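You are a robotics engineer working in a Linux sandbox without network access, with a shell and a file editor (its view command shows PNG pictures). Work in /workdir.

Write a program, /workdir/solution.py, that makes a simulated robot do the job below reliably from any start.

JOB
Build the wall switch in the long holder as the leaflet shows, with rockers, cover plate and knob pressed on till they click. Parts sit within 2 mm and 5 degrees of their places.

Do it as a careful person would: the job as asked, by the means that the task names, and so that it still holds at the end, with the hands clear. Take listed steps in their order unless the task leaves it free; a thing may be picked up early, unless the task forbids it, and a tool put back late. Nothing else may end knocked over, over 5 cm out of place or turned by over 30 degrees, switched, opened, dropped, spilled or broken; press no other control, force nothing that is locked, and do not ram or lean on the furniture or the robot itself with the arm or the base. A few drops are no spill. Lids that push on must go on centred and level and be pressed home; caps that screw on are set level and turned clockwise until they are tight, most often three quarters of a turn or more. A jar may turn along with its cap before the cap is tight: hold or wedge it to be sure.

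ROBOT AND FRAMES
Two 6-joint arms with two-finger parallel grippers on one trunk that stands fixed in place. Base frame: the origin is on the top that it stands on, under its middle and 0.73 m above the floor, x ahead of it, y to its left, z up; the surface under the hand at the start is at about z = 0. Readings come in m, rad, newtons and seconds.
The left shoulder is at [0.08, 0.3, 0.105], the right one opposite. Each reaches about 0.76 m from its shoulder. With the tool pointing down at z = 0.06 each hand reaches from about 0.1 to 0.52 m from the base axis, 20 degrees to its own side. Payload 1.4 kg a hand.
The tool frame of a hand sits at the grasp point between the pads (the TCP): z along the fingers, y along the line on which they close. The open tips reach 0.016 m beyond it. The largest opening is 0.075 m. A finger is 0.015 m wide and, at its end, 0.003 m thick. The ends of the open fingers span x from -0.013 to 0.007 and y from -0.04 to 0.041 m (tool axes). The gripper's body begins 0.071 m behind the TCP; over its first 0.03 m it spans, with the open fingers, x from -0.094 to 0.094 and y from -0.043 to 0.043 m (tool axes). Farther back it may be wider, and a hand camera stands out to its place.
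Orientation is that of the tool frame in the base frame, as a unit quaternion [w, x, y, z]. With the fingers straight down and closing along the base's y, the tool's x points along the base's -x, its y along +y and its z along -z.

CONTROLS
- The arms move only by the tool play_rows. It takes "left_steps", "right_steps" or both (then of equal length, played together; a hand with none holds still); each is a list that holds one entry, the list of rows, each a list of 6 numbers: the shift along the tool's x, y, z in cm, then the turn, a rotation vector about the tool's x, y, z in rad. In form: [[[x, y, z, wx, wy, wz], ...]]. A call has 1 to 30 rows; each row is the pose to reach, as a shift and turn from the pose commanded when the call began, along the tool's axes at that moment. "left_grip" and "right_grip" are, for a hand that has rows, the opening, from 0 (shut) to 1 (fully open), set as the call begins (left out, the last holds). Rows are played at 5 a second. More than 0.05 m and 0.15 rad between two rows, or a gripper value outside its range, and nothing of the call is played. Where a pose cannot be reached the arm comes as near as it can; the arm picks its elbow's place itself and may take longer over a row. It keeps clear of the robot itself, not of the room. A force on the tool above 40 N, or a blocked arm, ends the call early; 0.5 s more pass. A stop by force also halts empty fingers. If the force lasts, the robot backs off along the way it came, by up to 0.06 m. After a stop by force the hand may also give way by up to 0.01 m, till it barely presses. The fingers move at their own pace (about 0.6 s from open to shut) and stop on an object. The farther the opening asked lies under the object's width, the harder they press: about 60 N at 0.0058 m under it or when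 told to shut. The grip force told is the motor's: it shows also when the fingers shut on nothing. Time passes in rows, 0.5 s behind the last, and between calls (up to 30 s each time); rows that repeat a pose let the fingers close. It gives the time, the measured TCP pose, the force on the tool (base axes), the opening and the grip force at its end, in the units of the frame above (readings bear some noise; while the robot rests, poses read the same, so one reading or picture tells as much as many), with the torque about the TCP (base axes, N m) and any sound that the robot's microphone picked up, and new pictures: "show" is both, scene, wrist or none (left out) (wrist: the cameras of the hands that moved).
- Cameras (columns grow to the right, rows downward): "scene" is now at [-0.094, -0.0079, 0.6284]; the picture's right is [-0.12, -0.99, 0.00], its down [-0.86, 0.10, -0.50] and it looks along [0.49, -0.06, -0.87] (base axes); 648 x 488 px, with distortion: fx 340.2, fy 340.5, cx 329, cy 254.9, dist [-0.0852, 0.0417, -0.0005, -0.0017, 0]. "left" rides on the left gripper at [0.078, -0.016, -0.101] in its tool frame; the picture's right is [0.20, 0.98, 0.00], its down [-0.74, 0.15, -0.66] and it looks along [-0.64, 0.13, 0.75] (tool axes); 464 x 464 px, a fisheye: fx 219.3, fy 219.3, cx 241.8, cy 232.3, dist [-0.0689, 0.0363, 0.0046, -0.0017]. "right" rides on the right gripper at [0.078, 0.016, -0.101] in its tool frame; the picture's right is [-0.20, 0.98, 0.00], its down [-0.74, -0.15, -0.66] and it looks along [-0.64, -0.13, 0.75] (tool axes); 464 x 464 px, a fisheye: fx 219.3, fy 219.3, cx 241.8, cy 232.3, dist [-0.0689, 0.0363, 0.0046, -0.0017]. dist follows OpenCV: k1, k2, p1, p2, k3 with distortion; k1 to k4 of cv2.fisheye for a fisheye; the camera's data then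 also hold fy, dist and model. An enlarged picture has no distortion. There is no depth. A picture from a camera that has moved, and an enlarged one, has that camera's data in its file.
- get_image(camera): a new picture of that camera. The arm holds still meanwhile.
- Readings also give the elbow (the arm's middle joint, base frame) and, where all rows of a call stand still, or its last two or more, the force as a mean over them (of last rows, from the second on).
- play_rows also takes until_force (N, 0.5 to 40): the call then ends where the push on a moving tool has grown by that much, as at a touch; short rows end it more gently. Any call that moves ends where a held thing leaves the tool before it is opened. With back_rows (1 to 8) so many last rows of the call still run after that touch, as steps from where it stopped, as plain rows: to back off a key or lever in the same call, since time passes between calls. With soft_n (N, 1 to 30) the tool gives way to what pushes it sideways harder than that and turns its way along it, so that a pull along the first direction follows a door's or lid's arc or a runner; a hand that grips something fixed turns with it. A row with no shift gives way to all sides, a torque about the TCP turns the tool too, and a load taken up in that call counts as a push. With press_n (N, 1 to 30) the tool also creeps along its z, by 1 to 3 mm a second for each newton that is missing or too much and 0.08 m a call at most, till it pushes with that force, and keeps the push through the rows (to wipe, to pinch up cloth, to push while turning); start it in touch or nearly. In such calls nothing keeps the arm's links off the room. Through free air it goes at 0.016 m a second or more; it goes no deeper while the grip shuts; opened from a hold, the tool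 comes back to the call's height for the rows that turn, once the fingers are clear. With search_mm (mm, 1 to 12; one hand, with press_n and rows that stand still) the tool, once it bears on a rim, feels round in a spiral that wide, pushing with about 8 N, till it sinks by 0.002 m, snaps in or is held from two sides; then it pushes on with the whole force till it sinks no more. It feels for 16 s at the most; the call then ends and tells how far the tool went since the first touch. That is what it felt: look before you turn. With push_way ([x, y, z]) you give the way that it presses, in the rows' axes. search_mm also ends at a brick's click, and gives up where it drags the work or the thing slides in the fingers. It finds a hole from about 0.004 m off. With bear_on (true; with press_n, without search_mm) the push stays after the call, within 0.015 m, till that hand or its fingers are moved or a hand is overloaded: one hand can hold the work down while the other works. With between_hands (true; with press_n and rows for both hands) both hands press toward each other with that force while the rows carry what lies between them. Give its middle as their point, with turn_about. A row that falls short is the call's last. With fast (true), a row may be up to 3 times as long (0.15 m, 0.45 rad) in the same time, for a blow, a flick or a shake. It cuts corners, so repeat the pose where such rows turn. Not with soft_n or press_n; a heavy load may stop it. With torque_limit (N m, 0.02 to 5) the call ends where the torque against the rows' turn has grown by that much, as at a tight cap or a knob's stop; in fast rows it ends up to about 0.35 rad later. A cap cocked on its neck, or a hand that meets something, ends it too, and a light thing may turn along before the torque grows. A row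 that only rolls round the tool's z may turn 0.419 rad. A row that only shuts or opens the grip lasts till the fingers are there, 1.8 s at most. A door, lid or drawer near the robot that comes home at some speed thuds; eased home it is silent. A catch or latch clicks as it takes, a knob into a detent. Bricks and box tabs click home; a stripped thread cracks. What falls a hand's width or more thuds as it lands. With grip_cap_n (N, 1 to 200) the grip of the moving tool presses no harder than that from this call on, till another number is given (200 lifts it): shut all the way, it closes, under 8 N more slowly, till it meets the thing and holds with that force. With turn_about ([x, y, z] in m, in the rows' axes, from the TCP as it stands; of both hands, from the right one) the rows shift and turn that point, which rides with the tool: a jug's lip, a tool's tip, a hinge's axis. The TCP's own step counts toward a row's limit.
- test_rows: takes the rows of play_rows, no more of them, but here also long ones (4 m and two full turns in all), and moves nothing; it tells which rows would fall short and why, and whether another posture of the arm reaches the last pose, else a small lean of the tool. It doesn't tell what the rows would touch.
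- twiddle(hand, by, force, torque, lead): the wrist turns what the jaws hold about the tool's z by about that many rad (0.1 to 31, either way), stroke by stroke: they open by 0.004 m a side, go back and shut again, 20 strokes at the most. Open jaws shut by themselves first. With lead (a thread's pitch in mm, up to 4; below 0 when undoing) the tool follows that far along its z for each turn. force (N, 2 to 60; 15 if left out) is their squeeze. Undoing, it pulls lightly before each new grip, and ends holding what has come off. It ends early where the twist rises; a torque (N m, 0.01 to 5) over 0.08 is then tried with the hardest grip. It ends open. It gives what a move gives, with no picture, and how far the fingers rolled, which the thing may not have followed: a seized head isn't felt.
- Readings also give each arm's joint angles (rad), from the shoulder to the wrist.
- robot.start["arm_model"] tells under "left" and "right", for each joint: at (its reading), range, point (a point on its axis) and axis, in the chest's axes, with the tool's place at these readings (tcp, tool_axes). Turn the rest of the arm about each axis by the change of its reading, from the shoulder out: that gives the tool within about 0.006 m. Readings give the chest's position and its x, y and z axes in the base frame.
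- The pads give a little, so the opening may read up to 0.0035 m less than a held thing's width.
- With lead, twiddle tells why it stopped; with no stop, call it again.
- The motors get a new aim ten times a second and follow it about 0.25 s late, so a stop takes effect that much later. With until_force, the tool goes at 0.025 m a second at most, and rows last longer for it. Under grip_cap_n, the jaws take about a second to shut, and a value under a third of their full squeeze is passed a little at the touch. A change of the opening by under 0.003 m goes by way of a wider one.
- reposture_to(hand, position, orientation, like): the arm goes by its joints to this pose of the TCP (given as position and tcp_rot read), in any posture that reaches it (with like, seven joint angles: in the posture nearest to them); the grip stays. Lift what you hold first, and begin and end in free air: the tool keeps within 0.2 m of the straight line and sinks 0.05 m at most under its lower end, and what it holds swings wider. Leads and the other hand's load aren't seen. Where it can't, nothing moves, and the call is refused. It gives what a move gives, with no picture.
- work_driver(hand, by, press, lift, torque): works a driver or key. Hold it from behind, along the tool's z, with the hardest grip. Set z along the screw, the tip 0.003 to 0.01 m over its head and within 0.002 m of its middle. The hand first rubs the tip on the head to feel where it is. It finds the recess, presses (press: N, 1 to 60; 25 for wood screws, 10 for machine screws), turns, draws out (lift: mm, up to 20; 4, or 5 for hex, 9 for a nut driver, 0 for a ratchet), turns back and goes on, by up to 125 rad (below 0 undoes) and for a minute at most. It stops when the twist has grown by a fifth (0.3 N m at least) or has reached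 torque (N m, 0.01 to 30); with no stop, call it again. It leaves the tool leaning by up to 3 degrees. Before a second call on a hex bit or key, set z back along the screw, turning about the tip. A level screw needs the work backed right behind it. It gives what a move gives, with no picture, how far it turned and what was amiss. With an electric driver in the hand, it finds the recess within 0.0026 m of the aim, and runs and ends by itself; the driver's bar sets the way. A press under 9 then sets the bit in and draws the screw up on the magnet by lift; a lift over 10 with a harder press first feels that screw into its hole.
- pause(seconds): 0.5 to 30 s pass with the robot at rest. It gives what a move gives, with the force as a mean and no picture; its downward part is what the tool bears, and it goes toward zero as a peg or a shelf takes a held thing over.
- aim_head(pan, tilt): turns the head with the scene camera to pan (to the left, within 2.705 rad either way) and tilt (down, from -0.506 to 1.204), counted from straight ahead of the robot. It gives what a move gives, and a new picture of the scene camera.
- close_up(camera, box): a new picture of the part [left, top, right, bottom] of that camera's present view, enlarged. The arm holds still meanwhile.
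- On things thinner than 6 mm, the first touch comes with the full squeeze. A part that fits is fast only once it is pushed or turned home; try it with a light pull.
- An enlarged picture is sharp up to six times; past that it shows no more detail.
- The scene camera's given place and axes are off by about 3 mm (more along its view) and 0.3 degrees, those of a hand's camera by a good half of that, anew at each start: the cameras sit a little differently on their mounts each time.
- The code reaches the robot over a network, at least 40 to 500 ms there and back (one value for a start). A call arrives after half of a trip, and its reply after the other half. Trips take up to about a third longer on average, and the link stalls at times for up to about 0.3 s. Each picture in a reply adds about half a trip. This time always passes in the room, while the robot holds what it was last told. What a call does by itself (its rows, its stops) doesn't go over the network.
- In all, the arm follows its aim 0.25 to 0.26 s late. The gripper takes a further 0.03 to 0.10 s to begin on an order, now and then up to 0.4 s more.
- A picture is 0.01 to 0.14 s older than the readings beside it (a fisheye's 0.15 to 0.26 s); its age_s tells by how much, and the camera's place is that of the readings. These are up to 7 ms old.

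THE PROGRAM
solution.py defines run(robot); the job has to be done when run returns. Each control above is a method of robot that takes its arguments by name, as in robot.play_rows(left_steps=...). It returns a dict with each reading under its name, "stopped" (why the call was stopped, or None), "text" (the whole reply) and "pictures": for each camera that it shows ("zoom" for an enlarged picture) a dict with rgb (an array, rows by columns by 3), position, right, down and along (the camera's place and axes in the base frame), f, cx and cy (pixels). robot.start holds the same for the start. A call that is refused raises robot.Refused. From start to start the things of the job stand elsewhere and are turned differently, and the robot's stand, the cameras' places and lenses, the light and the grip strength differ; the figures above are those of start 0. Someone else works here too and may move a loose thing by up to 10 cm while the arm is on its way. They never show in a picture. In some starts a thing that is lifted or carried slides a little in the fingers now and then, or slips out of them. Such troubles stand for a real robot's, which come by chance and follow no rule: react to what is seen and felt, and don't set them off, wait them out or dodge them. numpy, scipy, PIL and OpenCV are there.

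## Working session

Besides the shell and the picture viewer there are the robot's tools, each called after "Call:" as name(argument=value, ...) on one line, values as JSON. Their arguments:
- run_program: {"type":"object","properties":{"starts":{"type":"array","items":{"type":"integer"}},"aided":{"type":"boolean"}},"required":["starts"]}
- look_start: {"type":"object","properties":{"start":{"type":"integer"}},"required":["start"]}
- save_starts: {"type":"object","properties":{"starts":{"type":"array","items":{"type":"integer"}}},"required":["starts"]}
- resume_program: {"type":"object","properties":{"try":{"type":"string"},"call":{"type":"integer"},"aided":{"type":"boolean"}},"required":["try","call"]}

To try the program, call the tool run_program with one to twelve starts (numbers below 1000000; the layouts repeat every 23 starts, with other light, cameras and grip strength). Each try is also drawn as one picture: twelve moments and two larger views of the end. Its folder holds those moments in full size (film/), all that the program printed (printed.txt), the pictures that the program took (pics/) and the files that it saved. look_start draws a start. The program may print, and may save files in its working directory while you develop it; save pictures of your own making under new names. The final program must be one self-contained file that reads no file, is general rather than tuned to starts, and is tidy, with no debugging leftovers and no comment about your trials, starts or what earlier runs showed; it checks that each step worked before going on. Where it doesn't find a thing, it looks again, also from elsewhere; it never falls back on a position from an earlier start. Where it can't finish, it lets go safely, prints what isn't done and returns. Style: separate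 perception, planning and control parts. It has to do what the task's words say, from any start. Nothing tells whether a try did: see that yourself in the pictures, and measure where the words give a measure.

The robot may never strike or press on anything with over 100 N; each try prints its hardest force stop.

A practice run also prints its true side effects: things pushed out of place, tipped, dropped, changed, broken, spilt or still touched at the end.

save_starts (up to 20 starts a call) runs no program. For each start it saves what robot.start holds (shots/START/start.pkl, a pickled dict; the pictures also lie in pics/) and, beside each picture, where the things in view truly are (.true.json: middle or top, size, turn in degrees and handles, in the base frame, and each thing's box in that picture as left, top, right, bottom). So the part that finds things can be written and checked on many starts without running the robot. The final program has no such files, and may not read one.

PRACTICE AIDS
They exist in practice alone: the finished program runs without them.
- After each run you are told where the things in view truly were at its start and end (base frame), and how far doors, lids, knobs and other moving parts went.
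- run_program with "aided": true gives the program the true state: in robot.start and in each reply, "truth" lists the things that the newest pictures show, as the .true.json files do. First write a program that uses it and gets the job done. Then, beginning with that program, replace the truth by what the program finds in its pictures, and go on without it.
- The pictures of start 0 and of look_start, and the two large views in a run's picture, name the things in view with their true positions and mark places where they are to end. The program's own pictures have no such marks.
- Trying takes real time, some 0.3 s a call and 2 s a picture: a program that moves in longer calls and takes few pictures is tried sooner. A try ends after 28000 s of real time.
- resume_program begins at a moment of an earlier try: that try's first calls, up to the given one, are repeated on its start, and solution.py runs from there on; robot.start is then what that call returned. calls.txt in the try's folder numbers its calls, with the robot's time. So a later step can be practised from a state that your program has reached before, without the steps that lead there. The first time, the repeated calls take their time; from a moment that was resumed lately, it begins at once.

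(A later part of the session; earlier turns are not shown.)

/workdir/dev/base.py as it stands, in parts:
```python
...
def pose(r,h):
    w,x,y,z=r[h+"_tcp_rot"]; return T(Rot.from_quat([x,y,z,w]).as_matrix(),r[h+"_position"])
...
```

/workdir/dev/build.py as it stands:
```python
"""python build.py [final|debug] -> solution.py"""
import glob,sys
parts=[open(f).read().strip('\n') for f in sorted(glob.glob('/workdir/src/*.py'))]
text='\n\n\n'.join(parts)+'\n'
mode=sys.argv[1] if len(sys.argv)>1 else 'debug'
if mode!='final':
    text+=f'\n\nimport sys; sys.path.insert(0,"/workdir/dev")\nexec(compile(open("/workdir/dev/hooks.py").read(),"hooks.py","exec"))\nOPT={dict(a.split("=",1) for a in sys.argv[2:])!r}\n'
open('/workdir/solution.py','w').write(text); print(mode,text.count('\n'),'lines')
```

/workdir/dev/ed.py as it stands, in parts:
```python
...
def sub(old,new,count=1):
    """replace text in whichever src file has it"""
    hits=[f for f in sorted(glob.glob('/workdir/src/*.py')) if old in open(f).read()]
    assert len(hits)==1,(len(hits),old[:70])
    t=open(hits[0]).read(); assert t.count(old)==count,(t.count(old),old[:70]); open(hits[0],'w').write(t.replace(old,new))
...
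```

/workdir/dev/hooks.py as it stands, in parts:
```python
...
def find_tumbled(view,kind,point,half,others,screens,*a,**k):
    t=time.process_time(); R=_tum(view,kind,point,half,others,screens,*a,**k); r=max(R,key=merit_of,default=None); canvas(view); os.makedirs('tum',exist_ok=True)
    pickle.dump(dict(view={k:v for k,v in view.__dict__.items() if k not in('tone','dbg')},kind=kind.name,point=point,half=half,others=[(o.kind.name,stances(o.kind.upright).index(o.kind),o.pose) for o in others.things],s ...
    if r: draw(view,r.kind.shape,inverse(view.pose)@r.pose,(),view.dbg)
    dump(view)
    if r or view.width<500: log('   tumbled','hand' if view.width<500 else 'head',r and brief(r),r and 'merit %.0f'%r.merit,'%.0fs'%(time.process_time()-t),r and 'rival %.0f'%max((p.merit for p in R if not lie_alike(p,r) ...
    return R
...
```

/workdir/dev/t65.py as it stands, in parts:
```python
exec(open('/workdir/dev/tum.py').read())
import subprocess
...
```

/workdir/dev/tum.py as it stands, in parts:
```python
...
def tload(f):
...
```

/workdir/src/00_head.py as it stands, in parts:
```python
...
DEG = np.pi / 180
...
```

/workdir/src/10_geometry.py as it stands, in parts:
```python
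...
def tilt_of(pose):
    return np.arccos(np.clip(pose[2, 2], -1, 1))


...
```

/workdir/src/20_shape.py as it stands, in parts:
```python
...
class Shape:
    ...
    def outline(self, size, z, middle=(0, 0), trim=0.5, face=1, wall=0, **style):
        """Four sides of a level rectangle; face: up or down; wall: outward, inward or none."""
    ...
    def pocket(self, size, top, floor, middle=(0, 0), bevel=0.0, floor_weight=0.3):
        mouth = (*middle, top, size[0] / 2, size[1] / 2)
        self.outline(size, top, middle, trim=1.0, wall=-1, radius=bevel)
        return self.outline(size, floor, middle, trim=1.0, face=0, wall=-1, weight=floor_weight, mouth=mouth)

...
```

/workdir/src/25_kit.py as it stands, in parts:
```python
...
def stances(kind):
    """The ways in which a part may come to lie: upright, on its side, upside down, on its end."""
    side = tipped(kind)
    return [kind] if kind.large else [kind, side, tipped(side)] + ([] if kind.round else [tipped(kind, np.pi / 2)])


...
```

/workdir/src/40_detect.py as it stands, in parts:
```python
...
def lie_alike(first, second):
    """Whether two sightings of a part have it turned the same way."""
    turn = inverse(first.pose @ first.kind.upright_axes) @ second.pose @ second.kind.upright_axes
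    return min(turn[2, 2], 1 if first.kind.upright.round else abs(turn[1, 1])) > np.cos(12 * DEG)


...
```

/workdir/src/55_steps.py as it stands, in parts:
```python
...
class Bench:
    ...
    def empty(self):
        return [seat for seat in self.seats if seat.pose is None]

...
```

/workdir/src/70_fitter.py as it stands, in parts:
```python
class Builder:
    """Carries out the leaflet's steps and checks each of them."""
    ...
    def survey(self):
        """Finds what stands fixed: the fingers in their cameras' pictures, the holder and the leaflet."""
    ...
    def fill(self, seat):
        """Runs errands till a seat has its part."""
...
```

```bash
cd /workdir; cat src/00_head.py src/10_geometry.py src/30_view.py
```

```text
"""Builds the wall switch in its holder, in the order that the leaflet shows.

The file has five parts: geometry, the kit's shapes, perception, planning and control.
Every part is located by fitting its edges to camera pictures.  The arms' own readings
are a few degrees off, so each hand is steered by what its camera sees.
Lengths are in metres unless a name or a docstring says millimetres; angles are in radians.
"""
import functools
import itertools
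import re
from contextlib import contextmanager, suppress
from dataclasses import astuple, dataclass, field, replace

import cv2
import numpy as np
from scipy import fft
from scipy.spatial import ConvexHull, KDTree
from scipy.spatial.distance import cdist
from scipy.spatial.transform import Rotation

MM = 0.001
DEG = np.pi / 180
UP = np.array([0.0, 0.0, 1.0])
HANDS = ("left", "right")


class Setback(Exception):
    """A step did not work out and may be tried again."""
# ======================================================================================
# Geometry
# ======================================================================================

def rigid(turn=(0, 0, 0), shift=(0, 0, 0)):
    """A 4 x 4 pose from a rotation (vector or matrix) and a position."""
    turn = np.asarray(turn, float)
    pose = np.eye(4)
    pose[:3, :3] = turn if turn.ndim == 2 else cv2.Rodrigues(turn)[0]
    pose[:3, 3] = shift
    return pose


def flat(x=0.0, y=0.0, z=0.0, yaw=0.0):
    """A level pose."""
    return rigid((0, 0, yaw), (x, y, z))


def inverse(pose):
    return rigid(pose[:3, :3].T, -pose[:3, :3].T @ pose[:3, 3])


def carry(pose, points):
    """Points given in a pose's axes, in the axes that the pose is given in."""
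    return np.asarray(points, float) @ pose[:3, :3].T + pose[:3, 3]


def turn_of(pose):
    return Rotation.from_matrix(pose[:3, :3]).as_rotvec()


def offset_of(pose):
    """Shift and rotation vector of a pose, as six numbers."""
    return np.concatenate([pose[:3, 3], turn_of(pose)])


def nudged(pose, offset):
    """A pose moved by six numbers along and about its own axes."""
    return pose @ rigid(offset[3:], offset[:3])


def raised(pose, height):
    return flat(z=height) @ pose


def raised_to(pose, level):
    return raised(pose, max(0.0, level - pose[2, 3]))


def yaw_of(pose):
    return np.arctan2(pose[1, 0], pose[0, 0])


def tilt_of(pose):
    return np.arccos(np.clip(pose[2, 2], -1, 1))


def apart(first, second):
    """Level distance between two poses."""
    return np.linalg.norm(first[:2, 3] - second[:2, 3])


def unit(vectors):
    vectors = np.asarray(vectors, float)
    return vectors / (np.linalg.norm(vectors, axis=-1, keepdims=True) + 1e-12)


def swung(start, end):
    """The least turn that takes one direction to another, as a pose."""
    axis = np.cross(start, end)
    return rigid(unit(axis) * np.arctan2(np.linalg.norm(axis), np.dot(start, end)))


def steps_between(first, last, length, angle):
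    """Evenly spaced poses after the first up to the last, no farther apart than given."""
    turn = turn_of(inverse(first) @ last)
    shift = last[:3, 3] - first[:3, 3]
    count = max(1, int(np.ceil(max(np.linalg.norm(shift) / length, np.linalg.norm(turn) / angle))))
    return [rigid(first[:3, :3] @ rigid(turn * k / count)[:3, :3], first[:3, 3] + shift * k / count)
            for k in range(1, count + 1)]


def path_through(poses, length):
    """Poses that lead straight from each of these to the next, no farther apart than a length."""
    return [poses[0], *(step for pair in itertools.pairwise(poses) for step in steps_between(*pair, length, 1.0))]


def box_corners(low, high):
    return np.array(list(itertools.product(*zip(low, high))), float)


class Solid:
    """A convex body, kept as its corners and its bounding planes."""

    def __init__(self, corners, planes=None):
        self.corners = np.asarray(corners, float)
        if planes is None:
            planes = np.unique(ConvexHull(self.corners).equations.round(7), axis=0)
        self.planes = planes

    def moved(self, pose):
        return Solid(carry(pose, self.corners), self.planes @ inverse(pose))

    def grown(self, margin):
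        return Solid(self.corners, self.planes - (0, 0, 0, margin))

    def hides(self, eye, points, margin=0.0):
        """Which of the points the body, grown by a margin, hides from the eye."""
        at_eye = self.planes[:, :3] @ eye + self.planes[:, 3] - margin
        rate = (points - eye) @ self.planes[:, :3].T
        crossing = -at_eye / np.where(np.abs(rate) < 1e-12, 1e-12, rate)
        enter = np.where(rate <= -1e-12, crossing, 0.0).max(axis=1)
        leave = np.where(rate > -1e-12, crossing, 1.0).min(axis=1)
        return np.maximum(enter, 0.0) < np.minimum(leave, 1.0)


def balls_of(points, radius):
    """Points with a radius as a fourth column."""
    return np.insert(np.asarray(points, float).reshape(-1, 3), 3, radius, axis=1)


class Obstacles:
    """Several solids, measured against in one go."""

    def __init__(self, solids):
        self.planes = np.concatenate([solid.planes for solid in solids])
        self.starts = np.cumsum([0] + [len(solid.planes) for solid in solids[:-1]])

    def clearance(self, balls):
        """A lower bound of the least gap between the balls and the solids."""
        gaps = np.maximum.reduceat(self.planes[:, :3] @ balls[:, :3].T + self.planes[:, 3:], self.starts)
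        return (gaps.min(axis=0) - balls[:, 3]).min()
# ======================================================================================
# Perception
# ======================================================================================

class View:
    """One picture with its lens and the camera's pose."""

    def __init__(self, picture):
        self.rgb = np.ascontiguousarray(picture["rgb"])
        self.height, self.width = self.rgb.shape[:2]
        left, _, right = np.linalg.svd(np.array([picture[k] for k in ("right", "down", "along")], float).T)
        self.pose = rigid(left @ right, picture["position"])
        self.focal = np.array([picture["f"], picture.get("fy", picture["f"])], float)
        self.centre = np.array([picture["cx"], picture["cy"]], float)
        self.model = picture.get("model")
        self.dist = picture.get("dist")
        self.tone = cv2.GaussianBlur(self.rgb.astype(np.float32), (0, 0), 0.7)

    def pixels(self, points):
        """Where points given in the camera's axes show."""
        points = np.asarray(points, float)
        side, depth = points[..., :2], points[..., 2:]
        if self.model == "fisheye":
            angle = np.arctan2(np.linalg.norm(side, axis=-1, keepdims=True), depth)
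            bend = sum(k * np.minimum(angle, 1.5) ** (2 * n + 2) for n, k in enumerate(self.dist))
            plane = unit(side) * angle * (1 + bend)
        else:
            plane = side / np.maximum(depth, 1e-3)
            if self.dist is not None:
                k1, k2, p1, p2, k3 = self.dist
                x, y = plane[..., :1], plane[..., 1:]
                r2 = np.minimum(x * x + y * y, 4.0)
                plane = plane * (1 + k1 * r2 + k2 * r2 ** 2 + k3 * r2 ** 3) + np.concatenate(
                    [2 * p1 * x * y + p2 * (r2 + 2 * x * x), p1 * (r2 + 2 * y * y) + 2 * p2 * x * y], -1)
        return plane * self.focal + self.centre

    def shows(self, pixels, border=2.0):
        """Which of these pixel positions lie in the picture."""
        size = np.array([self.width - 1, self.height - 1])
        inside = ((pixels >= border) & (pixels <= size - border)).all(axis=-1)
        if self.model == "fisheye":
            inside &= np.linalg.norm(pixels - self.centre, axis=-1) < self.width / 2 - border
        return inside

    @staticmethod
    def lookup(image, pixels):
        """The image's values at a two-dimensional array of pixel positions."""
        return cv2.remap(image, pixels.astype(np.float32), None, cv2.INTER_LINEAR,
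                         borderMode=cv2.BORDER_REPLICATE)

    def edges_across(self, pixels, normals, reach):
        """Offsets and strengths of the edges met along each normal within a reach in pixels."""
        steps = np.arange(-reach - 2, reach + 3)
        line = pixels[:, None] + steps[None, :, None] * normals[:, None]
        aside = 1.5 * (normals[:, ::-1] * (1, -1))[:, None]
        before, on, after = (self.lookup(self.tone, line + k * aside) for k in (-1, 0, 1))
        profile = (before + on + after) / 3
        slope = np.linalg.norm(profile[:, 2:] - profile[:, :-2], axis=2) / 2
        level = profile[:, 2:-2] + 30
        contrast = np.linalg.norm((profile[:, 3:-1] - profile[:, 1:-3]) / level, axis=2) / 2
        askew = np.linalg.norm((after - before)[:, 2:-2] / level, axis=2) / 3
        low, mid, high = slope[:, :-2], slope[:, 1:-1], slope[:, 2:]
        peak = (mid > low) & (mid >= high) & self.shows(line[:, 2:-2], 1.0)
        offsets = steps[2:-2] + 0.5 * (high - low) / np.maximum(2 * mid - low - high, 1e-6) * peak
        return offsets, np.maximum(contrast - 1.2 * askew - 0.006, 0) * peak


@dataclass
class Trace:
    """The samples of a shape that a view shows."""
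    index: np.ndarray
    places: np.ndarray
    weights: np.ndarray
    pixels: np.ndarray
    normals: np.ndarray
    share: float


@dataclass
class Fit:
    """A shape's pose in the camera's axes, how sure it is, and how well the picture bears it out."""
    pose: np.ndarray
    information: np.ndarray
    support: float = 0.0    # the share of its shown edges that the picture has too
    share: float = 0.0      # the share of its edges that is shown
    extent: float = 0.0     # the weight of its shown samples


def trace(view, shape, pose, screens=()):
    """Projects a shape at a pose in the camera's axes; screens are (solid, margin) in those axes."""
    places, directions, weights = shape.seen_from(inverse(pose)[:3, 3])
    index = np.flatnonzero(weights > 0)
    points = carry(pose, places[index])
    pixels = view.pixels(points)
    keep = view.shows(pixels) & (points[:, 2] > 0.01)
    for solid, margin in screens:
        keep &= ~solid.hides(np.zeros(3), points, margin)
    index, points, pixels = index[keep], points[keep], pixels[keep]
    along = unit(view.pixels(points + 0.2 * MM * directions[index] @ pose[:3, :3].T) - pixels)
    return Trace(index, places[index], weights[index], pixels, along[:, ::-1] * (1, -1),
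                 weights[index].sum() / max(weights.sum(), 1e-9))


def sensitivity(view, pose, traced):
    """How each sample moves along its normal, in pixels, with the six offsets of the pose."""
    points = carry(pose, traced.places)
    step = 0.01 * MM
    pull = np.stack([((view.pixels(points + step * axis) - traced.pixels) * traced.normals).sum(1) / step
                     for axis in pose[:3, :3].T], axis=1)
    return np.hstack([pull, np.cross(traced.places, pull)])


def match_edges(view, traced, blur):
    """For each sample the offset to the edge that it most likely belongs to, and the belief in it."""
    offsets, strengths = view.edges_across(traced.pixels, traced.normals, int(2.5 * blur + 1.5))
    likeness = strengths * np.exp(-0.5 * (offsets / blur) ** 2)
    total = likeness.sum(1)
    return (likeness * offsets).sum(1) / (total + 1e-9), total / (total + 0.012)


def fit_shape(view, shape, expected, sureness, start=None, screens=(), blurs=(4, 3, 2, 1.5, 1.2, 1, 1, 1), slop=0.0):
    """Fits a shape's edges to a picture, given an expected pose and that pose's information matrix.

    The slop is how much larger or smaller the thing may look without being any nearer or farther.
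    """
    pose = expected if start is None else start
    information = np.zeros((6, 6))
    for blur in blurs:
        traced = trace(view, shape, pose, screens)
        if len(traced.index) < 8:
            return Fit(pose, np.zeros((6, 6)))
        misses, belief = match_edges(view, traced, blur)
        rates = sensitivity(view, pose, traced)
        weights = traced.weights * belief / (2.0 * blur) ** 2
        spokes = traced.places - traced.places.mean(axis=0)
        swell = slop * (rates[:, :3] * spokes).sum(1) / np.linalg.norm(spokes, axis=1).mean()
        weighted = weights[:, None] * (rates - np.outer(swell, (weights * swell) @ rates) / (1 + weights @ swell ** 2))
        information = weighted.T @ rates
        drift = offset_of(inverse(expected) @ pose)
        pose = nudged(pose, np.linalg.solve(information + sureness, weighted.T @ misses - sureness @ drift))
    traced = trace(view, shape, pose, screens)
    extent = traced.weights.sum()
    support = edge_hits(view, traced, pose, shape.play) @ traced.weights / extent if len(traced.index) >= 8 else 0.0
    return Fit(pose, information, support, traced.share, extent)


def edge_hits(view, traced, pose, play=Shape.play):
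    """For each sample, from 0 to 1, how clearly the picture has an edge right there."""
    offsets, strengths = view.edges_across(traced.pixels, traced.normals, 3)
    slack = np.clip(play * view.focal[0] / np.linalg.norm(carry(pose, traced.places), axis=1), 1.0, 2.5)
    return np.minimum((strengths * (np.abs(offsets) < slack[:, None])).max(axis=1) / 0.012, 1.0)


def sureness_of(shift, height, tilt, yaw):
    """The information matrix of a pose with these spreads."""
    return np.diag(1.0 / np.array([shift, shift, height, tilt, tilt, yaw]) ** 2)


def edge_field(tone, spread=1.0):
    """Edge directions as complex numbers of doubled angle, near 1 in size on a clear edge."""
    gx = cv2.Sobel(tone, cv2.CV_32F, 1, 0, scale=1 / 8) / (tone + 30)
    gy = cv2.Sobel(tone, cv2.CV_32F, 0, 1, scale=1 / 8) / (tone + 30)
    xx, yy, xy = (gx * gx).sum(2), (gy * gy).sum(2), (gx * gy).sum(2)
    energy = xx + yy
    level = 0.5 * energy + 0.5 * cv2.dilate(energy, np.ones((3, 3), np.uint8)) + 0.03 ** 2
    return (cv2.GaussianBlur((xx - yy) / level, (0, 0), spread)
            + 1j * cv2.GaussianBlur(2 * xy / level, (0, 0), spread)).astype(np.complex64)


class Matcher:
    """Slides edge templates over an edge field."""

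    def __init__(self, edges, margin):
        self.size = tuple(fft.next_fast_len(n + margin) for n in edges.shape)
        self.spectrum = fft.fft2(edges, self.size)

    def scores(self, pixels, normals, weights):
        """The template's score for each shift, as rows by columns; negative shifts wrap round."""
        template = np.zeros(self.size, np.complex64)
        columns, rows = np.rint(pixels).astype(int).T
        np.add.at(template, (rows % self.size[0], columns % self.size[1]),
                  weights / weights.sum() * (normals[:, 0] + 1j * normals[:, 1]) ** 2)
        return fft.ifft2(self.spectrum * np.conj(fft.fft2(template))).real


def peaks_of(scores, count, radius, least):
    """(score, row, column) of the best local maxima."""
    scores = np.ascontiguousarray(scores, np.float32)
    tops = (scores >= cv2.dilate(scores, np.ones((2 * radius + 1,) * 2, np.uint8))) & (scores > least)
    return sorted(((scores[r, c], r, c) for r, c in zip(*np.nonzero(tops))), reverse=True)[:count]


def seek_shape(view, shape, expected, sureness, reach, screens=(), variants=((0,) * 6,), tries=3, slop=0.0):
    """Fits a shape that may lie up to a reach aside from where it is expected."""
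    distance = np.linalg.norm(expected[:3, 3])
    scale = view.focal[0] / distance
    shrink = int(np.clip(round(0.7 * MM * scale), 1, 4))
    span = int(reach * scale / shrink) + 1
    tone = cv2.resize(view.tone, None, fx=1 / shrink, fy=1 / shrink, interpolation=cv2.INTER_AREA)
    matcher = Matcher(edge_field(tone), 2 * span)
    shifts = np.arange(-span, span + 1)
    guesses = []
    for variant in variants:
        pose = nudged(expected, variant)
        traced = trace(view, shape, pose, screens)
        if len(traced.index) < 8:
            continue
        scores = matcher.scores((traced.pixels + 0.5) / shrink - 0.5, traced.normals, traced.weights)
        middle = carry(pose, np.average(traced.places, axis=0, weights=traced.weights))
        rates = np.stack([view.pixels(middle + MM * axis) - view.pixels(middle) for axis in np.eye(3)], 1) / MM
        for score, row, column in peaks_of(scores[np.ix_(shifts, shifts)], 2, 2, 0.02):
            move = np.linalg.pinv(rates) @ (shrink * shifts[[column, row]])
            guesses.append((score, rigid(shift=move) @ pose))
    guesses.sort(key=lambda guess: -guess[0])
    blurs = (1.8 * shrink, 1.5 * shrink, 1.2 * shrink, max(shrink, 1.2), max(0.7 * shrink, 1.2), 1.2, 1, 1, 1)
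    fits = [fit_shape(view, shape, expected, sureness, start, screens, blurs, slop)
            for start in [pose for _, pose in guesses[:tries]] + [expected]]
    return max(fits, key=lambda fit: fit.support * min(1.0, fit.extent / max(fits[-1].extent, 1.0) + 0.2))


def best_nearby(view, shape, fit, expected, sureness, screens):
    """A fit, or a clearly better one next to it: among parallel edges it may have caught on the wrong ones."""
    while 0.4 < fit.support < 0.9:
        starts = [fit.pose @ rigid(shift=step * axis) for axis in np.eye(3) for step in (-3.5 * MM, 3.5 * MM)]
        rival = max((fit_shape(view, shape, expected, sureness, start, screens, (3, 2.5, 2, 1.5, 1.2, 1, 1))
                     for start in starts), key=lambda rival: rival.support)
        if rival.support < fit.support + 0.05:
            break
        fit = rival
    return fit
```

```bash
cd /workdir; cat dev/ed.py; cat dev/sd.py | head -40; ls dev; cat dev/p_hide.py dev/p_first.py
```

```text
import glob
def sub(old,new,count=1):
    """replace text in whichever src file has it"""
    hits=[f for f in sorted(glob.glob('/workdir/src/*.py')) if old in open(f).read()]
    assert len(hits)==1,(len(hits),old[:70])
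    t=open(hits[0]).read(); assert t.count(old)==count,(t.count(old),old[:70]); open(hits[0],'w').write(t.replace(old,new))
def between(start,end,new):
    """replace from start up to (not including) end"""
    hits=[f for f in sorted(glob.glob('/workdir/src/*.py')) if start in open(f).read()]
    assert len(hits)==1,(len(hits),start)
    t=open(hits[0]).read(); assert t.count(start)==1,start; i=t.index(start); j=t.index(end,i+1) if end else len(t)
    open(hits[0],'w').write(t[:i]+new+t[j:])
"""stance data set"""
import glob,pickle,sys
src='\n\n'.join(open(f).read() for f in sorted(glob.glob('/workdir/src/*.py'))); exec(src)
KINDS={k.name:k for k in (FRAME,BODY,DIMMER,SLIDER,RED_ROCKER,WHITE_ROCKER,COVER,KNOB)}
def load(f):
    d=pickle.load(open(f,'rb')); v=View.__new__(View); v.__dict__.update(d['view']); v.tone=cv2.GaussianBlur(v.rgb.astype(np.float32),(0,0),0.7)
    d['view']=v; d['screens']=[(Solid(np.zeros((1,3)),p),m) for p,m in d['screens']]; d['file']=f; return d
FILES=sorted(glob.glob('/workdir/runs/02?_*/data/*.pkl'))
def sheet(ims,cols,path='/workdir/dev/m.png',size=None):
    h,w=size or ims[0].shape[:2]; ims=[cv2.resize(i,(w,h),interpolation=cv2.INTER_AREA) for i in ims]; ims+=[np.zeros_like(ims[0])]*(-len(ims)%cols)
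    cv2.imwrite(path,np.vstack([np.hstack(ims[i:i+cols]) for i in range(0,len(ims),cols)])[...,::-1])
def draw(view,shape,pose,screens,img):
    t=trace(view,shape,pose,screens)
    if len(t.index):
        for p,b in zip(t.pixels,match_edges(view,t,1.0)[1]): cv2.circle(img,(int(round(p[0]*8)),int(round(p[1]*8))),6,(0,255,0) if b>0.5 else (255,0,255),-1,cv2.LINE_AA,3)
    return img
def crop(view,kind,pose,text,screens=()):
    im=draw(view,kind.shape,pose,screens,view.rgb.copy()); m=carry(pose,kind.size*UP/2); c=view.pixels(m); n=int(2.6*max(kind.radius,.018)*view.focal[0]/m[2])
    im=cv2.resize(cv2.getRectSubPix(im,(n,n),tuple(map(float,c))),(190,190),interpolation=cv2.INTER_AREA)
    return cv2.putText(im,text,(2,12),0,.4,(255,255,0))
__pycache__
base.py
build.py
calib.py
calib2.py
calibf.py
cl.sh
colours.py
data.py
e.py
ed.py
exp1.py
fitbody.py
hooks.py
layouts.pkl
lg.sh
lib.py
m.png
m2.png
mont.py
ov.py
ov2.py
p_drop.py
p_first.py
p_hide.py
p_pole.py
p_probe.py
p_rake.py
p_self.py
p_stance.py
p_tip.py
pa.sh
plan_all.py
pole2.py
rp.py
sd.py
show.py
sim.py
sim.sh
spy.py
st.py
stats.py
t1.py
t10.py
t11.py
t12.py
t2.py
t20.pkl
t20.py
t21.py
t22.py
t23.py
t24.py
t25.py
t26.pkl
t26.py
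t27.py
t28.py
t29.py
t3.py
t30.py
t31.py
t4.py
t40.py
t41.py
t42.py
t43.py
t43_1.pkl
t43_2.pkl
t44.py
t45.py
t46.py
t47.py
t48.py
t49.py
t5.py
t50.py
t51.py
t52.py
t53.py
t54.py
t55.py
t56.py
t57.py
t58.py
t59.py
t6.py
t60.py
t61.py
t62.py
t63.py
t64.py
t65.py
t66.py
t67.py
t68.py
t69.py
t7.py
t70.py
t71.py
t8.py
t9.py
tum.py
unused.py
# practice harness: let the first fetched part fall, tilted, where the resting arm hides it
def _bring(b,arm,pose,f=Builder.bring):
    if not G.get('dropped'):
        G['dropped']=1; t=Planner.high_pose(arm,-66*DEG,0.215,0.06,0.6)
        b.travel(arm,t); log('== DROP',t[:3,3]); arm.grip(WIDEST); arm.lift(0.04); arm.grip(0); raise Setback('dropped')
    return f(b,arm,pose)
Builder.bring=_bring
def _build(s):
    s.survey(); s.fill(s.bench.empty[0])
Builder.build=_build
def _build(s):
    s.survey(); s.fill(s.bench.empty[0])
Builder.build=_build
S=G['S']
if 'left' not in S.start.get('pictures',{}):
    st0=pickle.load(open('/workdir/shots/3/start.pkl','rb'))
    S.start={**{k:st0[k] for k in ('arm_model','chest axes','chest position')},**S.start}
    S.start['pictures']={c:S.get_image(camera=c)['pictures'][c] for c in ('scene','left','right')}
```

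```bash
cd /workdir; export OMP_NUM_THREADS=1 OPENBLAS_NUM_THREADS=1; python - <<'E'
exec(open('dev/ed.py').read())
sub("self.outline(size, top, middle, trim=1.0, wall=-1, radius=bevel)","self.outline(size, top, middle, trim=1.0, wall=-1, radius=bevel, mouth=(*middle, top, *size))")
E
cat > dev/t72.py <<'E'
__name__='x'
exec(open('/workdir/dev/tum.py').read())
ims=[]
for n in sys.argv[2:]:
    d=tload(f'/workdir/runs/{sys.argv[1]}/tum/{n}.pkl'); v=d['view']
    R=find_tumbled(v,d['kind'],d['point'],d['half'],d['bench'],d['screens'],300 if d['cam']=='hand' else 150,35 if d['cam']=='hand' else 22)
    R.sort(key=lambda p:-p.merit)
    print(n,[(stances(p.kind.upright).index(p.kind),(p.pose[:3,3]*1000).round().tolist(),round(tilt_of(p.pose)/DEG),round(p.support,2),round(p.merit)) for p in R[:1]], 'rival',max((round(p.merit) for p in R if not lie_alike(p,R[0])),default=0),flush=True)
E
(python dev/t72.py 045_start183 129 138 140 143 161 & python dev/t72.py 045_start183 164 241 245 250 255; wait)
```

```text
164 [] rival 0
129 [(2, [212.0, -2.0, -1.0], 35, np.float64(0.95), 102)] rival 68
241 [(2, [206.0, -4.0, 8.0], 36, np.float64(0.96), 115)] rival 46
138 [(2, [208.0, -3.0, 7.0], 36, np.float64(0.97), 116)] rival 50
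245 [(2, [207.0, -1.0, 10.0], 35, np.float64(0.97), 107)] rival 99
140 [(2, [206.0, -2.0, 6.0], 36, np.float64(0.97), 88)] rival 67
143 [] rival 0
250 [(2, [206.0, -3.0, 6.0], 38, np.float64(0.97), 70)] rival 49
161 [(2, [206.0, -2.0, 6.0], 36, np.float64(0.98), 89)] rival 77
255 [(2, [209.0, -4.0, 6.0], 36, np.float64(0.97), 110)] rival 48
```

```bash
cd /workdir; cat > dev/p_one.py <<'E'
def _build(s):
    s.survey(); s.fill(s.bench.empty[0])
Builder.build=_build
E
python dev/build.py debug state=/workdir/runs/045_start183/state/124.pkl patch=/workdir/dev/p_one.py; grep -n -B12 -A25 "askew" runs/045_start184/log.txt | cut -c1-200
```

```text
debug 2557 lines
149-237 442.6   locate [0.94] miss [-0.4 -0.6  0.6 -0.1  0.2  0.1] moved [ 0.3 -0.9 -0.2] jump [ 0.2  0.4 -0.2 -0.3  0.2 -0.1]
150-239 445.6   got 27.2 hold [ 0.1 -0.  -0.4  0.   0.3 -0. ] err [-0.8  5.1 -0.5 -1.6 -0.5  1.5]
151-242 455.0   bring [0.95] hold [ 0.3 -0.3 -0.4 -0.3 -2.9 -0.1]
152-244 457.8   watch insert [0.94, 0.94] miss [-1.  -0.4 27.2  0.6 -1.6 -0.2] hold [ 0.3 -0.2 -0.4 -0.2 -3.  -0.2] jump [-1.   1.1  0.9  0.4  0.8  0.1] Fz 0.0
153-246 461.4   watch line_up [0.88, 0.95] miss [ 0.8  1.3  7.7  0.2 -0.2  0. ] hold [ 0.3 -0.2 -0.4 -0.1 -3.3 -0.1] jump [ 0.5 -0.2 -0.3  0.   0.1  0. ] Fz 1.0
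154-248 464.7   watch line_up [0.9, 0.95] miss [-1.1 -0.2  9.3  0.1 -0.3 -0.1] hold [ 0.4 -0.2 -0.4 -0.1 -3.5 -0.1] jump [-0.2 -0.2 -0.3  0.  -0.   0. ] Fz -1.3
155-250 468.1   watch line_up [0.88, 0.94] miss [-0.6 -0.3  6.3 -0.1  0.2 -0.1] hold [ 0.4 -0.2 -0.4 -0.1 -3.7 -0.1] jump [ 0.4 -0.1  0.  -0.   0.1  0.1] Fz 0.3
156-252 471.9   watch push_home [0.97, 0.93] miss [-1.9  0.1  0.2  0.1  7.1  0.2] hold [-0.8 -0.1 -0.9  0.1  2.9  0.1] jump [ 0.5 -0.5 -0.4 -0.  -0.2  0. ] Fz 5.2
157-252 471.9   PUSH contact slider True
158-255 476.2   CONFIRM contact slider [0.94, 0.86] [-0.1 -0.1  1.8  0.1 -0.1  0. ] 
159-257 478.5   CONFIRM contact slider [0.95, 0.85] [-0.1 -0.1  1.9  0.1 -0.2 -0. ] 
160-259 480.9   CONFIRM contact slider [0.95, 0.84] [-0.2 -0.   2.1  0.4 -0.3 -0.1] 
161:260 483.4 !! SETBACK in confirm : the contact slider sits askew []
162-260 483.4 LEG right slider 317,-18 z30 t1 1.00 turn 0 lean -0 cant 0 open 44 cost 2.5 0.1s
163-262 486.8   locate [0.99] miss [ 1.   0.4 53.5 -0.4 -1.3 -0.2] moved [-0.4  0.6 -0.1] jump [ 0.3  0.3 -0.3 -0.   0.1 -0. ]
164-264 490.1   locate [1.0] miss [-0.3  1.2 25.6 -0.  -0.4  0. ] moved [-0.4 -0.3 -0.1] jump [ 0.3 -0.   0.2 -0.   0.1 -0. ]
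165-266 493.1   locate [1.0] miss [ 0.6 -0.9  1.9 -0.5 -0.6  0.4] moved [-0.7  0.1 -0.2] jump [ 0.5  0.1 -0.1 -0.   0.1 -0. ]
166-268 496.0   locate [1.0] miss [ 0.7 -0.1 -0.  -0.3 -0.2  0.1] moved [-0.1  0.  -0. ] jump [ 0.   0.  -0.1 -0.   0.  -0. ]
167-270 499.3   got 26.7 hold [-1.1 -0.  -0.7  0.  -0.2 -0. ] err [-5.6  3.7  0.1  1.7 -0.4  1.6]
168-272 501.1   bring [0.91] hold [-0.2 -0.1 -0.8 -0.2 -5.2 -0.1]
169-274 503.9   watch insert [0.93, 0.94] miss [ 2.1 -0.7 24.6  0.3 -0.7 -0.2] hold [-0.1 -0.1 -0.9 -0.  -5.7  0. ] jump [-0.7  0.4  1.2  0.  -0.1 -0. ] Fz 0.6
170-276 507.3   watch line_up [0.93, 0.95] miss [-0.4 -0.7 10.4 -0.2 -0.5 -0.3] hold [-0.  -0.1 -0.9 -0.1 -5.9 -0.1] jump [ 0.1 -0.4 -0.6  0.2  0.2 -0. ] Fz 0.1
171-278 510.8   watch line_up [0.93, 0.94] miss [ 1.  -0.3  8.8  0.1 -0.3 -0. ] hold [-0.  -0.1 -0.9 -0.1 -6.  -0.1] jump [ 0.4 -0.2 -0.3  0.   0.1 -0. ] Fz 1.8
172-280 514.0   watch line_up [0.93, 0.94] miss [ 0.3  0.2  8.7 -0.   0.   0. ] hold [-0.  -0.1 -0.9 -0.1 -6.1 -0.1] jump [-0.2  0.2 -0.1  0.   0.  -0.1] Fz 1.2
173-282 517.7   watch push_home [0.96, 0.92] miss [-0.9  0.7 -0.4  0.2  5.4  0.2] hold [-0.8 -0.  -1.  -0.1 -0.9  0. ] jump [-0.2 -0.  -0.6  0.2  0.1 -0.1] Fz 8.4
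174-282 517.7   PUSH contact slider True
175-285 522.3   CONFIRM contact slider [0.94, 0.92] [0.1 0.6 0.1 0.2 0.3 0.5] 
176-285 522.3 == 9 red rocker
177-285 522.3 LEG right red 326,-252 0.99 turn -0 lean 8 cant 0 open 56 cost 0.6 0.1s
178-288 533.2   locate [0.91] miss [ 0.6  1.  83.2  0.2  0.3 -0.4] moved [ 0.2 -0.5  0.1] jump [ 0.5 -0.1 -1.2 -0.1  0.2  0. ]
179-292 541.3    find ['red 330,-310 0.88']
180-292 541.3 !! SETBACK in locate : the red rocker is not where it was seen [0.07]
181-292 541.3 LEG right red 330,-310 0.88 turn -0 lean 8 cant 0 open 56 cost 0.6 0.1s
182-294 548.1   locate [0.93] miss [ 0.5  3.2 82.3  0.7 -0.3 -0.3] moved [-0.4 -0.8  0.4] jump [ 0.9 -0.8 -0.6  0.1  0.2  0. ]
183-296 551.8   locate [0.93] miss [ 0.  -1.1 30.7  0.1 -0.1 -0.3] moved [ 0.3 -1.   0.1] jump [ 0.1 -0.1 -0.6 -0.1  0.1  0.1]
184-298 554.7   locate [0.96] miss [ 0.4  0.1  1.3 -0.6 -0.5  0.3] moved [ 0.9 -0.9 -0.2] jump [ 0.9  0.5 -0.4 -0.3  0.5  0.1]
185-300 557.7   locate [0.95] miss [ 1.4  0.   0.3 -0.5 -0.3  0.2] moved [ 0.2 -0.6 -0.1] jump [ 0.2  0.5 -0.1 -0.3  0.1  0. ]
186-302 561.2   got 39.4 hold [-1.5 -0.   0.4  0.   0.4 -0. ] err [-1.6  4.4 -1.3 -1.6 -0.7  1.9]
```

Call:
resume_program(try="045_start183", call=124)

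```text
start 183: the program ran to its end; ended at 440 s after 72 calls; force stops 0; side effects: none; picture: runs/046_start183/film.png
truly, at the start (base frame, m): switch frame middle [0.232, 0.34, 0.006], turned -25.0 degrees; switch body middle [0.205, 0.082, 0.01], turned 16.0 degrees; contact slider middle [0.203, 0.011, 0.006], turned 76.0 degrees; switch body middle [0.107, 0.055, 0.01], turned -71.0 degrees; contact slider middle [0.315, 0.008, 0.006], turned -155.0 degrees; switch body middle [0.527, -0.075, 0.01], turned -104.0 degrees; contact slider middle [0.347, -0.086, 0.006], turned 33.0 degrees; dimmer module middle [0.171, 0.142, 0.015], turned -159.0 degrees; red rocker middle [0.292, -0.201, 0.006], turned -105.0 degrees; white rocker middle [0.283, -0.092, 0.006], turned -108.0 degrees; white rocker middle [0.445, 0.017, 0.006], turned 170.0 degrees; cover plate middle [0.385, 0.419, 0.004], turned -52.0 degrees; dimmer knob middle [0.1, -0.117, 0.008], turned -3.0 degrees; contact deck middle [0.37, -0.32, 0.008], turned -85.0 degrees; contact deck middle [0.465, -0.32, 0.008], turned -96.0 degrees; contact deck middle [0.275, -0.32, 0.008], turned -93.0 degrees
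truly, at the end (base frame, m): switch frame middle [0.315, 0.145, 0.017], turned -90.0 degrees; switch body middle [0.315, 0.183, 0.024], turned -90.0 degrees; contact slider middle [0.203, 0.011, 0.006], turned 76.0 degrees; switch body middle [0.315, 0.158, 0.024], turned -91.0 degrees; contact slider middle [0.315, 0.008, 0.006], turned -155.0 degrees; switch body middle [0.315, 0.133, 0.024], turned -90.0 degrees; contact slider middle [0.347, -0.086, 0.006], turned 33.0 degrees; dimmer module middle [0.171, 0.142, 0.015], turned -159.0 degrees; red rocker middle [0.292, -0.201, 0.006], turned -105.0 degrees; white rocker middle [0.283, -0.092, 0.006], turned -108.0 degrees; white rocker middle [0.445, 0.017, 0.006], turned 170.0 degrees; cover plate middle [0.385, 0.419, 0.004], turned -52.0 degrees; dimmer knob middle [0.1, -0.117, 0.008], turned -3.0 degrees; rear plate middle [0.275, -0.44, 0.041], turned -86.0 degrees; contact deck middle [0.275, -0.32, 0.008], turned -93.0 degrees; front plate middle [0.37, -0.44, 0.009], turned -95.0 degrees
Not fitted: dimmer module, contact slider, contact slider, contact slider, red rocker, white rocker, white rocker, cover plate, dimmer knob
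```

```bash
cd /workdir; cut -c1-170 runs/046_start183/log.txt | grep -v "locate\|watch" | head -50; python dev/build.py debug; mkdir -p snap/s16 && cp src/*.py snap/s16/
```

```text
124 207.3 rest left [0.09 0.5  0.15]
124 207.3 rest right [ 0.09 -0.5   0.15]
124 207.3 == 4 switch body
129 215.6    tumbled head body/inv 212,-2,150 z-1 t35 0.94 merit 100 8s rival 67
132 215.6    tumbled head body/inv 212,-2,150 z-2 t36 0.96 merit 102 8s rival 66
133 215.6    tumbled head body/inv 212,-2,150 z-1 t35 0.97 merit 106 4s rival 45
138 265.6    tumbled hand body/inv 207,-3,150 z8 t36 0.98 merit 118 9s rival 49
138 265.6    tumbled hand body/inv 207,-3,150 z8 t36 0.98 merit 118 9s rival 52
138 265.6 HUNTED ['body/inv 207,-3,150 z8 t36 0.98'] truth []
138 265.6 LEG right body/inv 207,-3,150 z8 t36 0.98 turn 180 lean -35 cant 0 open 56 cost 0.8 0.0s
140 289.0    tumbled hand None None 3s None
140 289.0    tumbled hand None None 3s None
147 303.8   got 39.5 hold [ 1.3  0.   1.   0.   0.  -0. ] err [-6.1 -0.6 -0.4  0.   1.9 -1.5]
147 303.8   park /side [200. -61.   2.  -8.   8.  90.] lean 45
149 310.1   bring [1.0] hold [-9.7 -0.1 10.5 -0.1 90.   0.2]
154 317.8   set down []
154 317.8 LEG left body/side 197,-55,91 1.00 turn -0 lean 35 cant 0 open 56 cost 1.7 0.0s
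159 338.5    tumbled hand body/side 197,-60,92 0.84 merit 178 10s rival 140
159 338.5    tumbled hand body/side 197,-60,92 0.84 merit 177 8s rival 139
166 365.2   got 39.6 hold [ 0.7 -0.  -0.6  0.  -0.2 -0. ] err [ -3.5 -13.4  -1.4   0.6  -2.2   1.3]
166 365.2   park  [ 202.  223.    4.   21.   12. -119.] lean -35
168 375.8   bring [0.96] hold [-8.8  0.2 11.4 -0.3 89.7 -0.1]
173 383.5   set down []
173 383.5 LEG left body 198,218 1.00 turn 0 lean -0 cant 0 open 56 cost 0.0 0.2s
175 387.3    tumbled hand body 198,216 1.00 merit 255 7s rival 125
175 387.3    tumbled hand body 198,216 1.00 merit 255 8s rival 125
182 410.3   got 39.2 hold [-1.3 -0.  -0.7 -0.   0.2  0. ] err [ 8.4  2.9 -1.8  2.9  1.3  0.3]
185 419.3   bring [0.94] hold [-1.1 -0.2 -1.  -0.1 -0.   0.1]
191 428.4   PUSH switch body True
194 431.2   CONFIRM switch body [0.98, 0.91] [-0.1  0.2 -0.6 -0.9  0.8 -0.2] 
196 440.4 END real 312 cpu 112
debug 2557 lines
```

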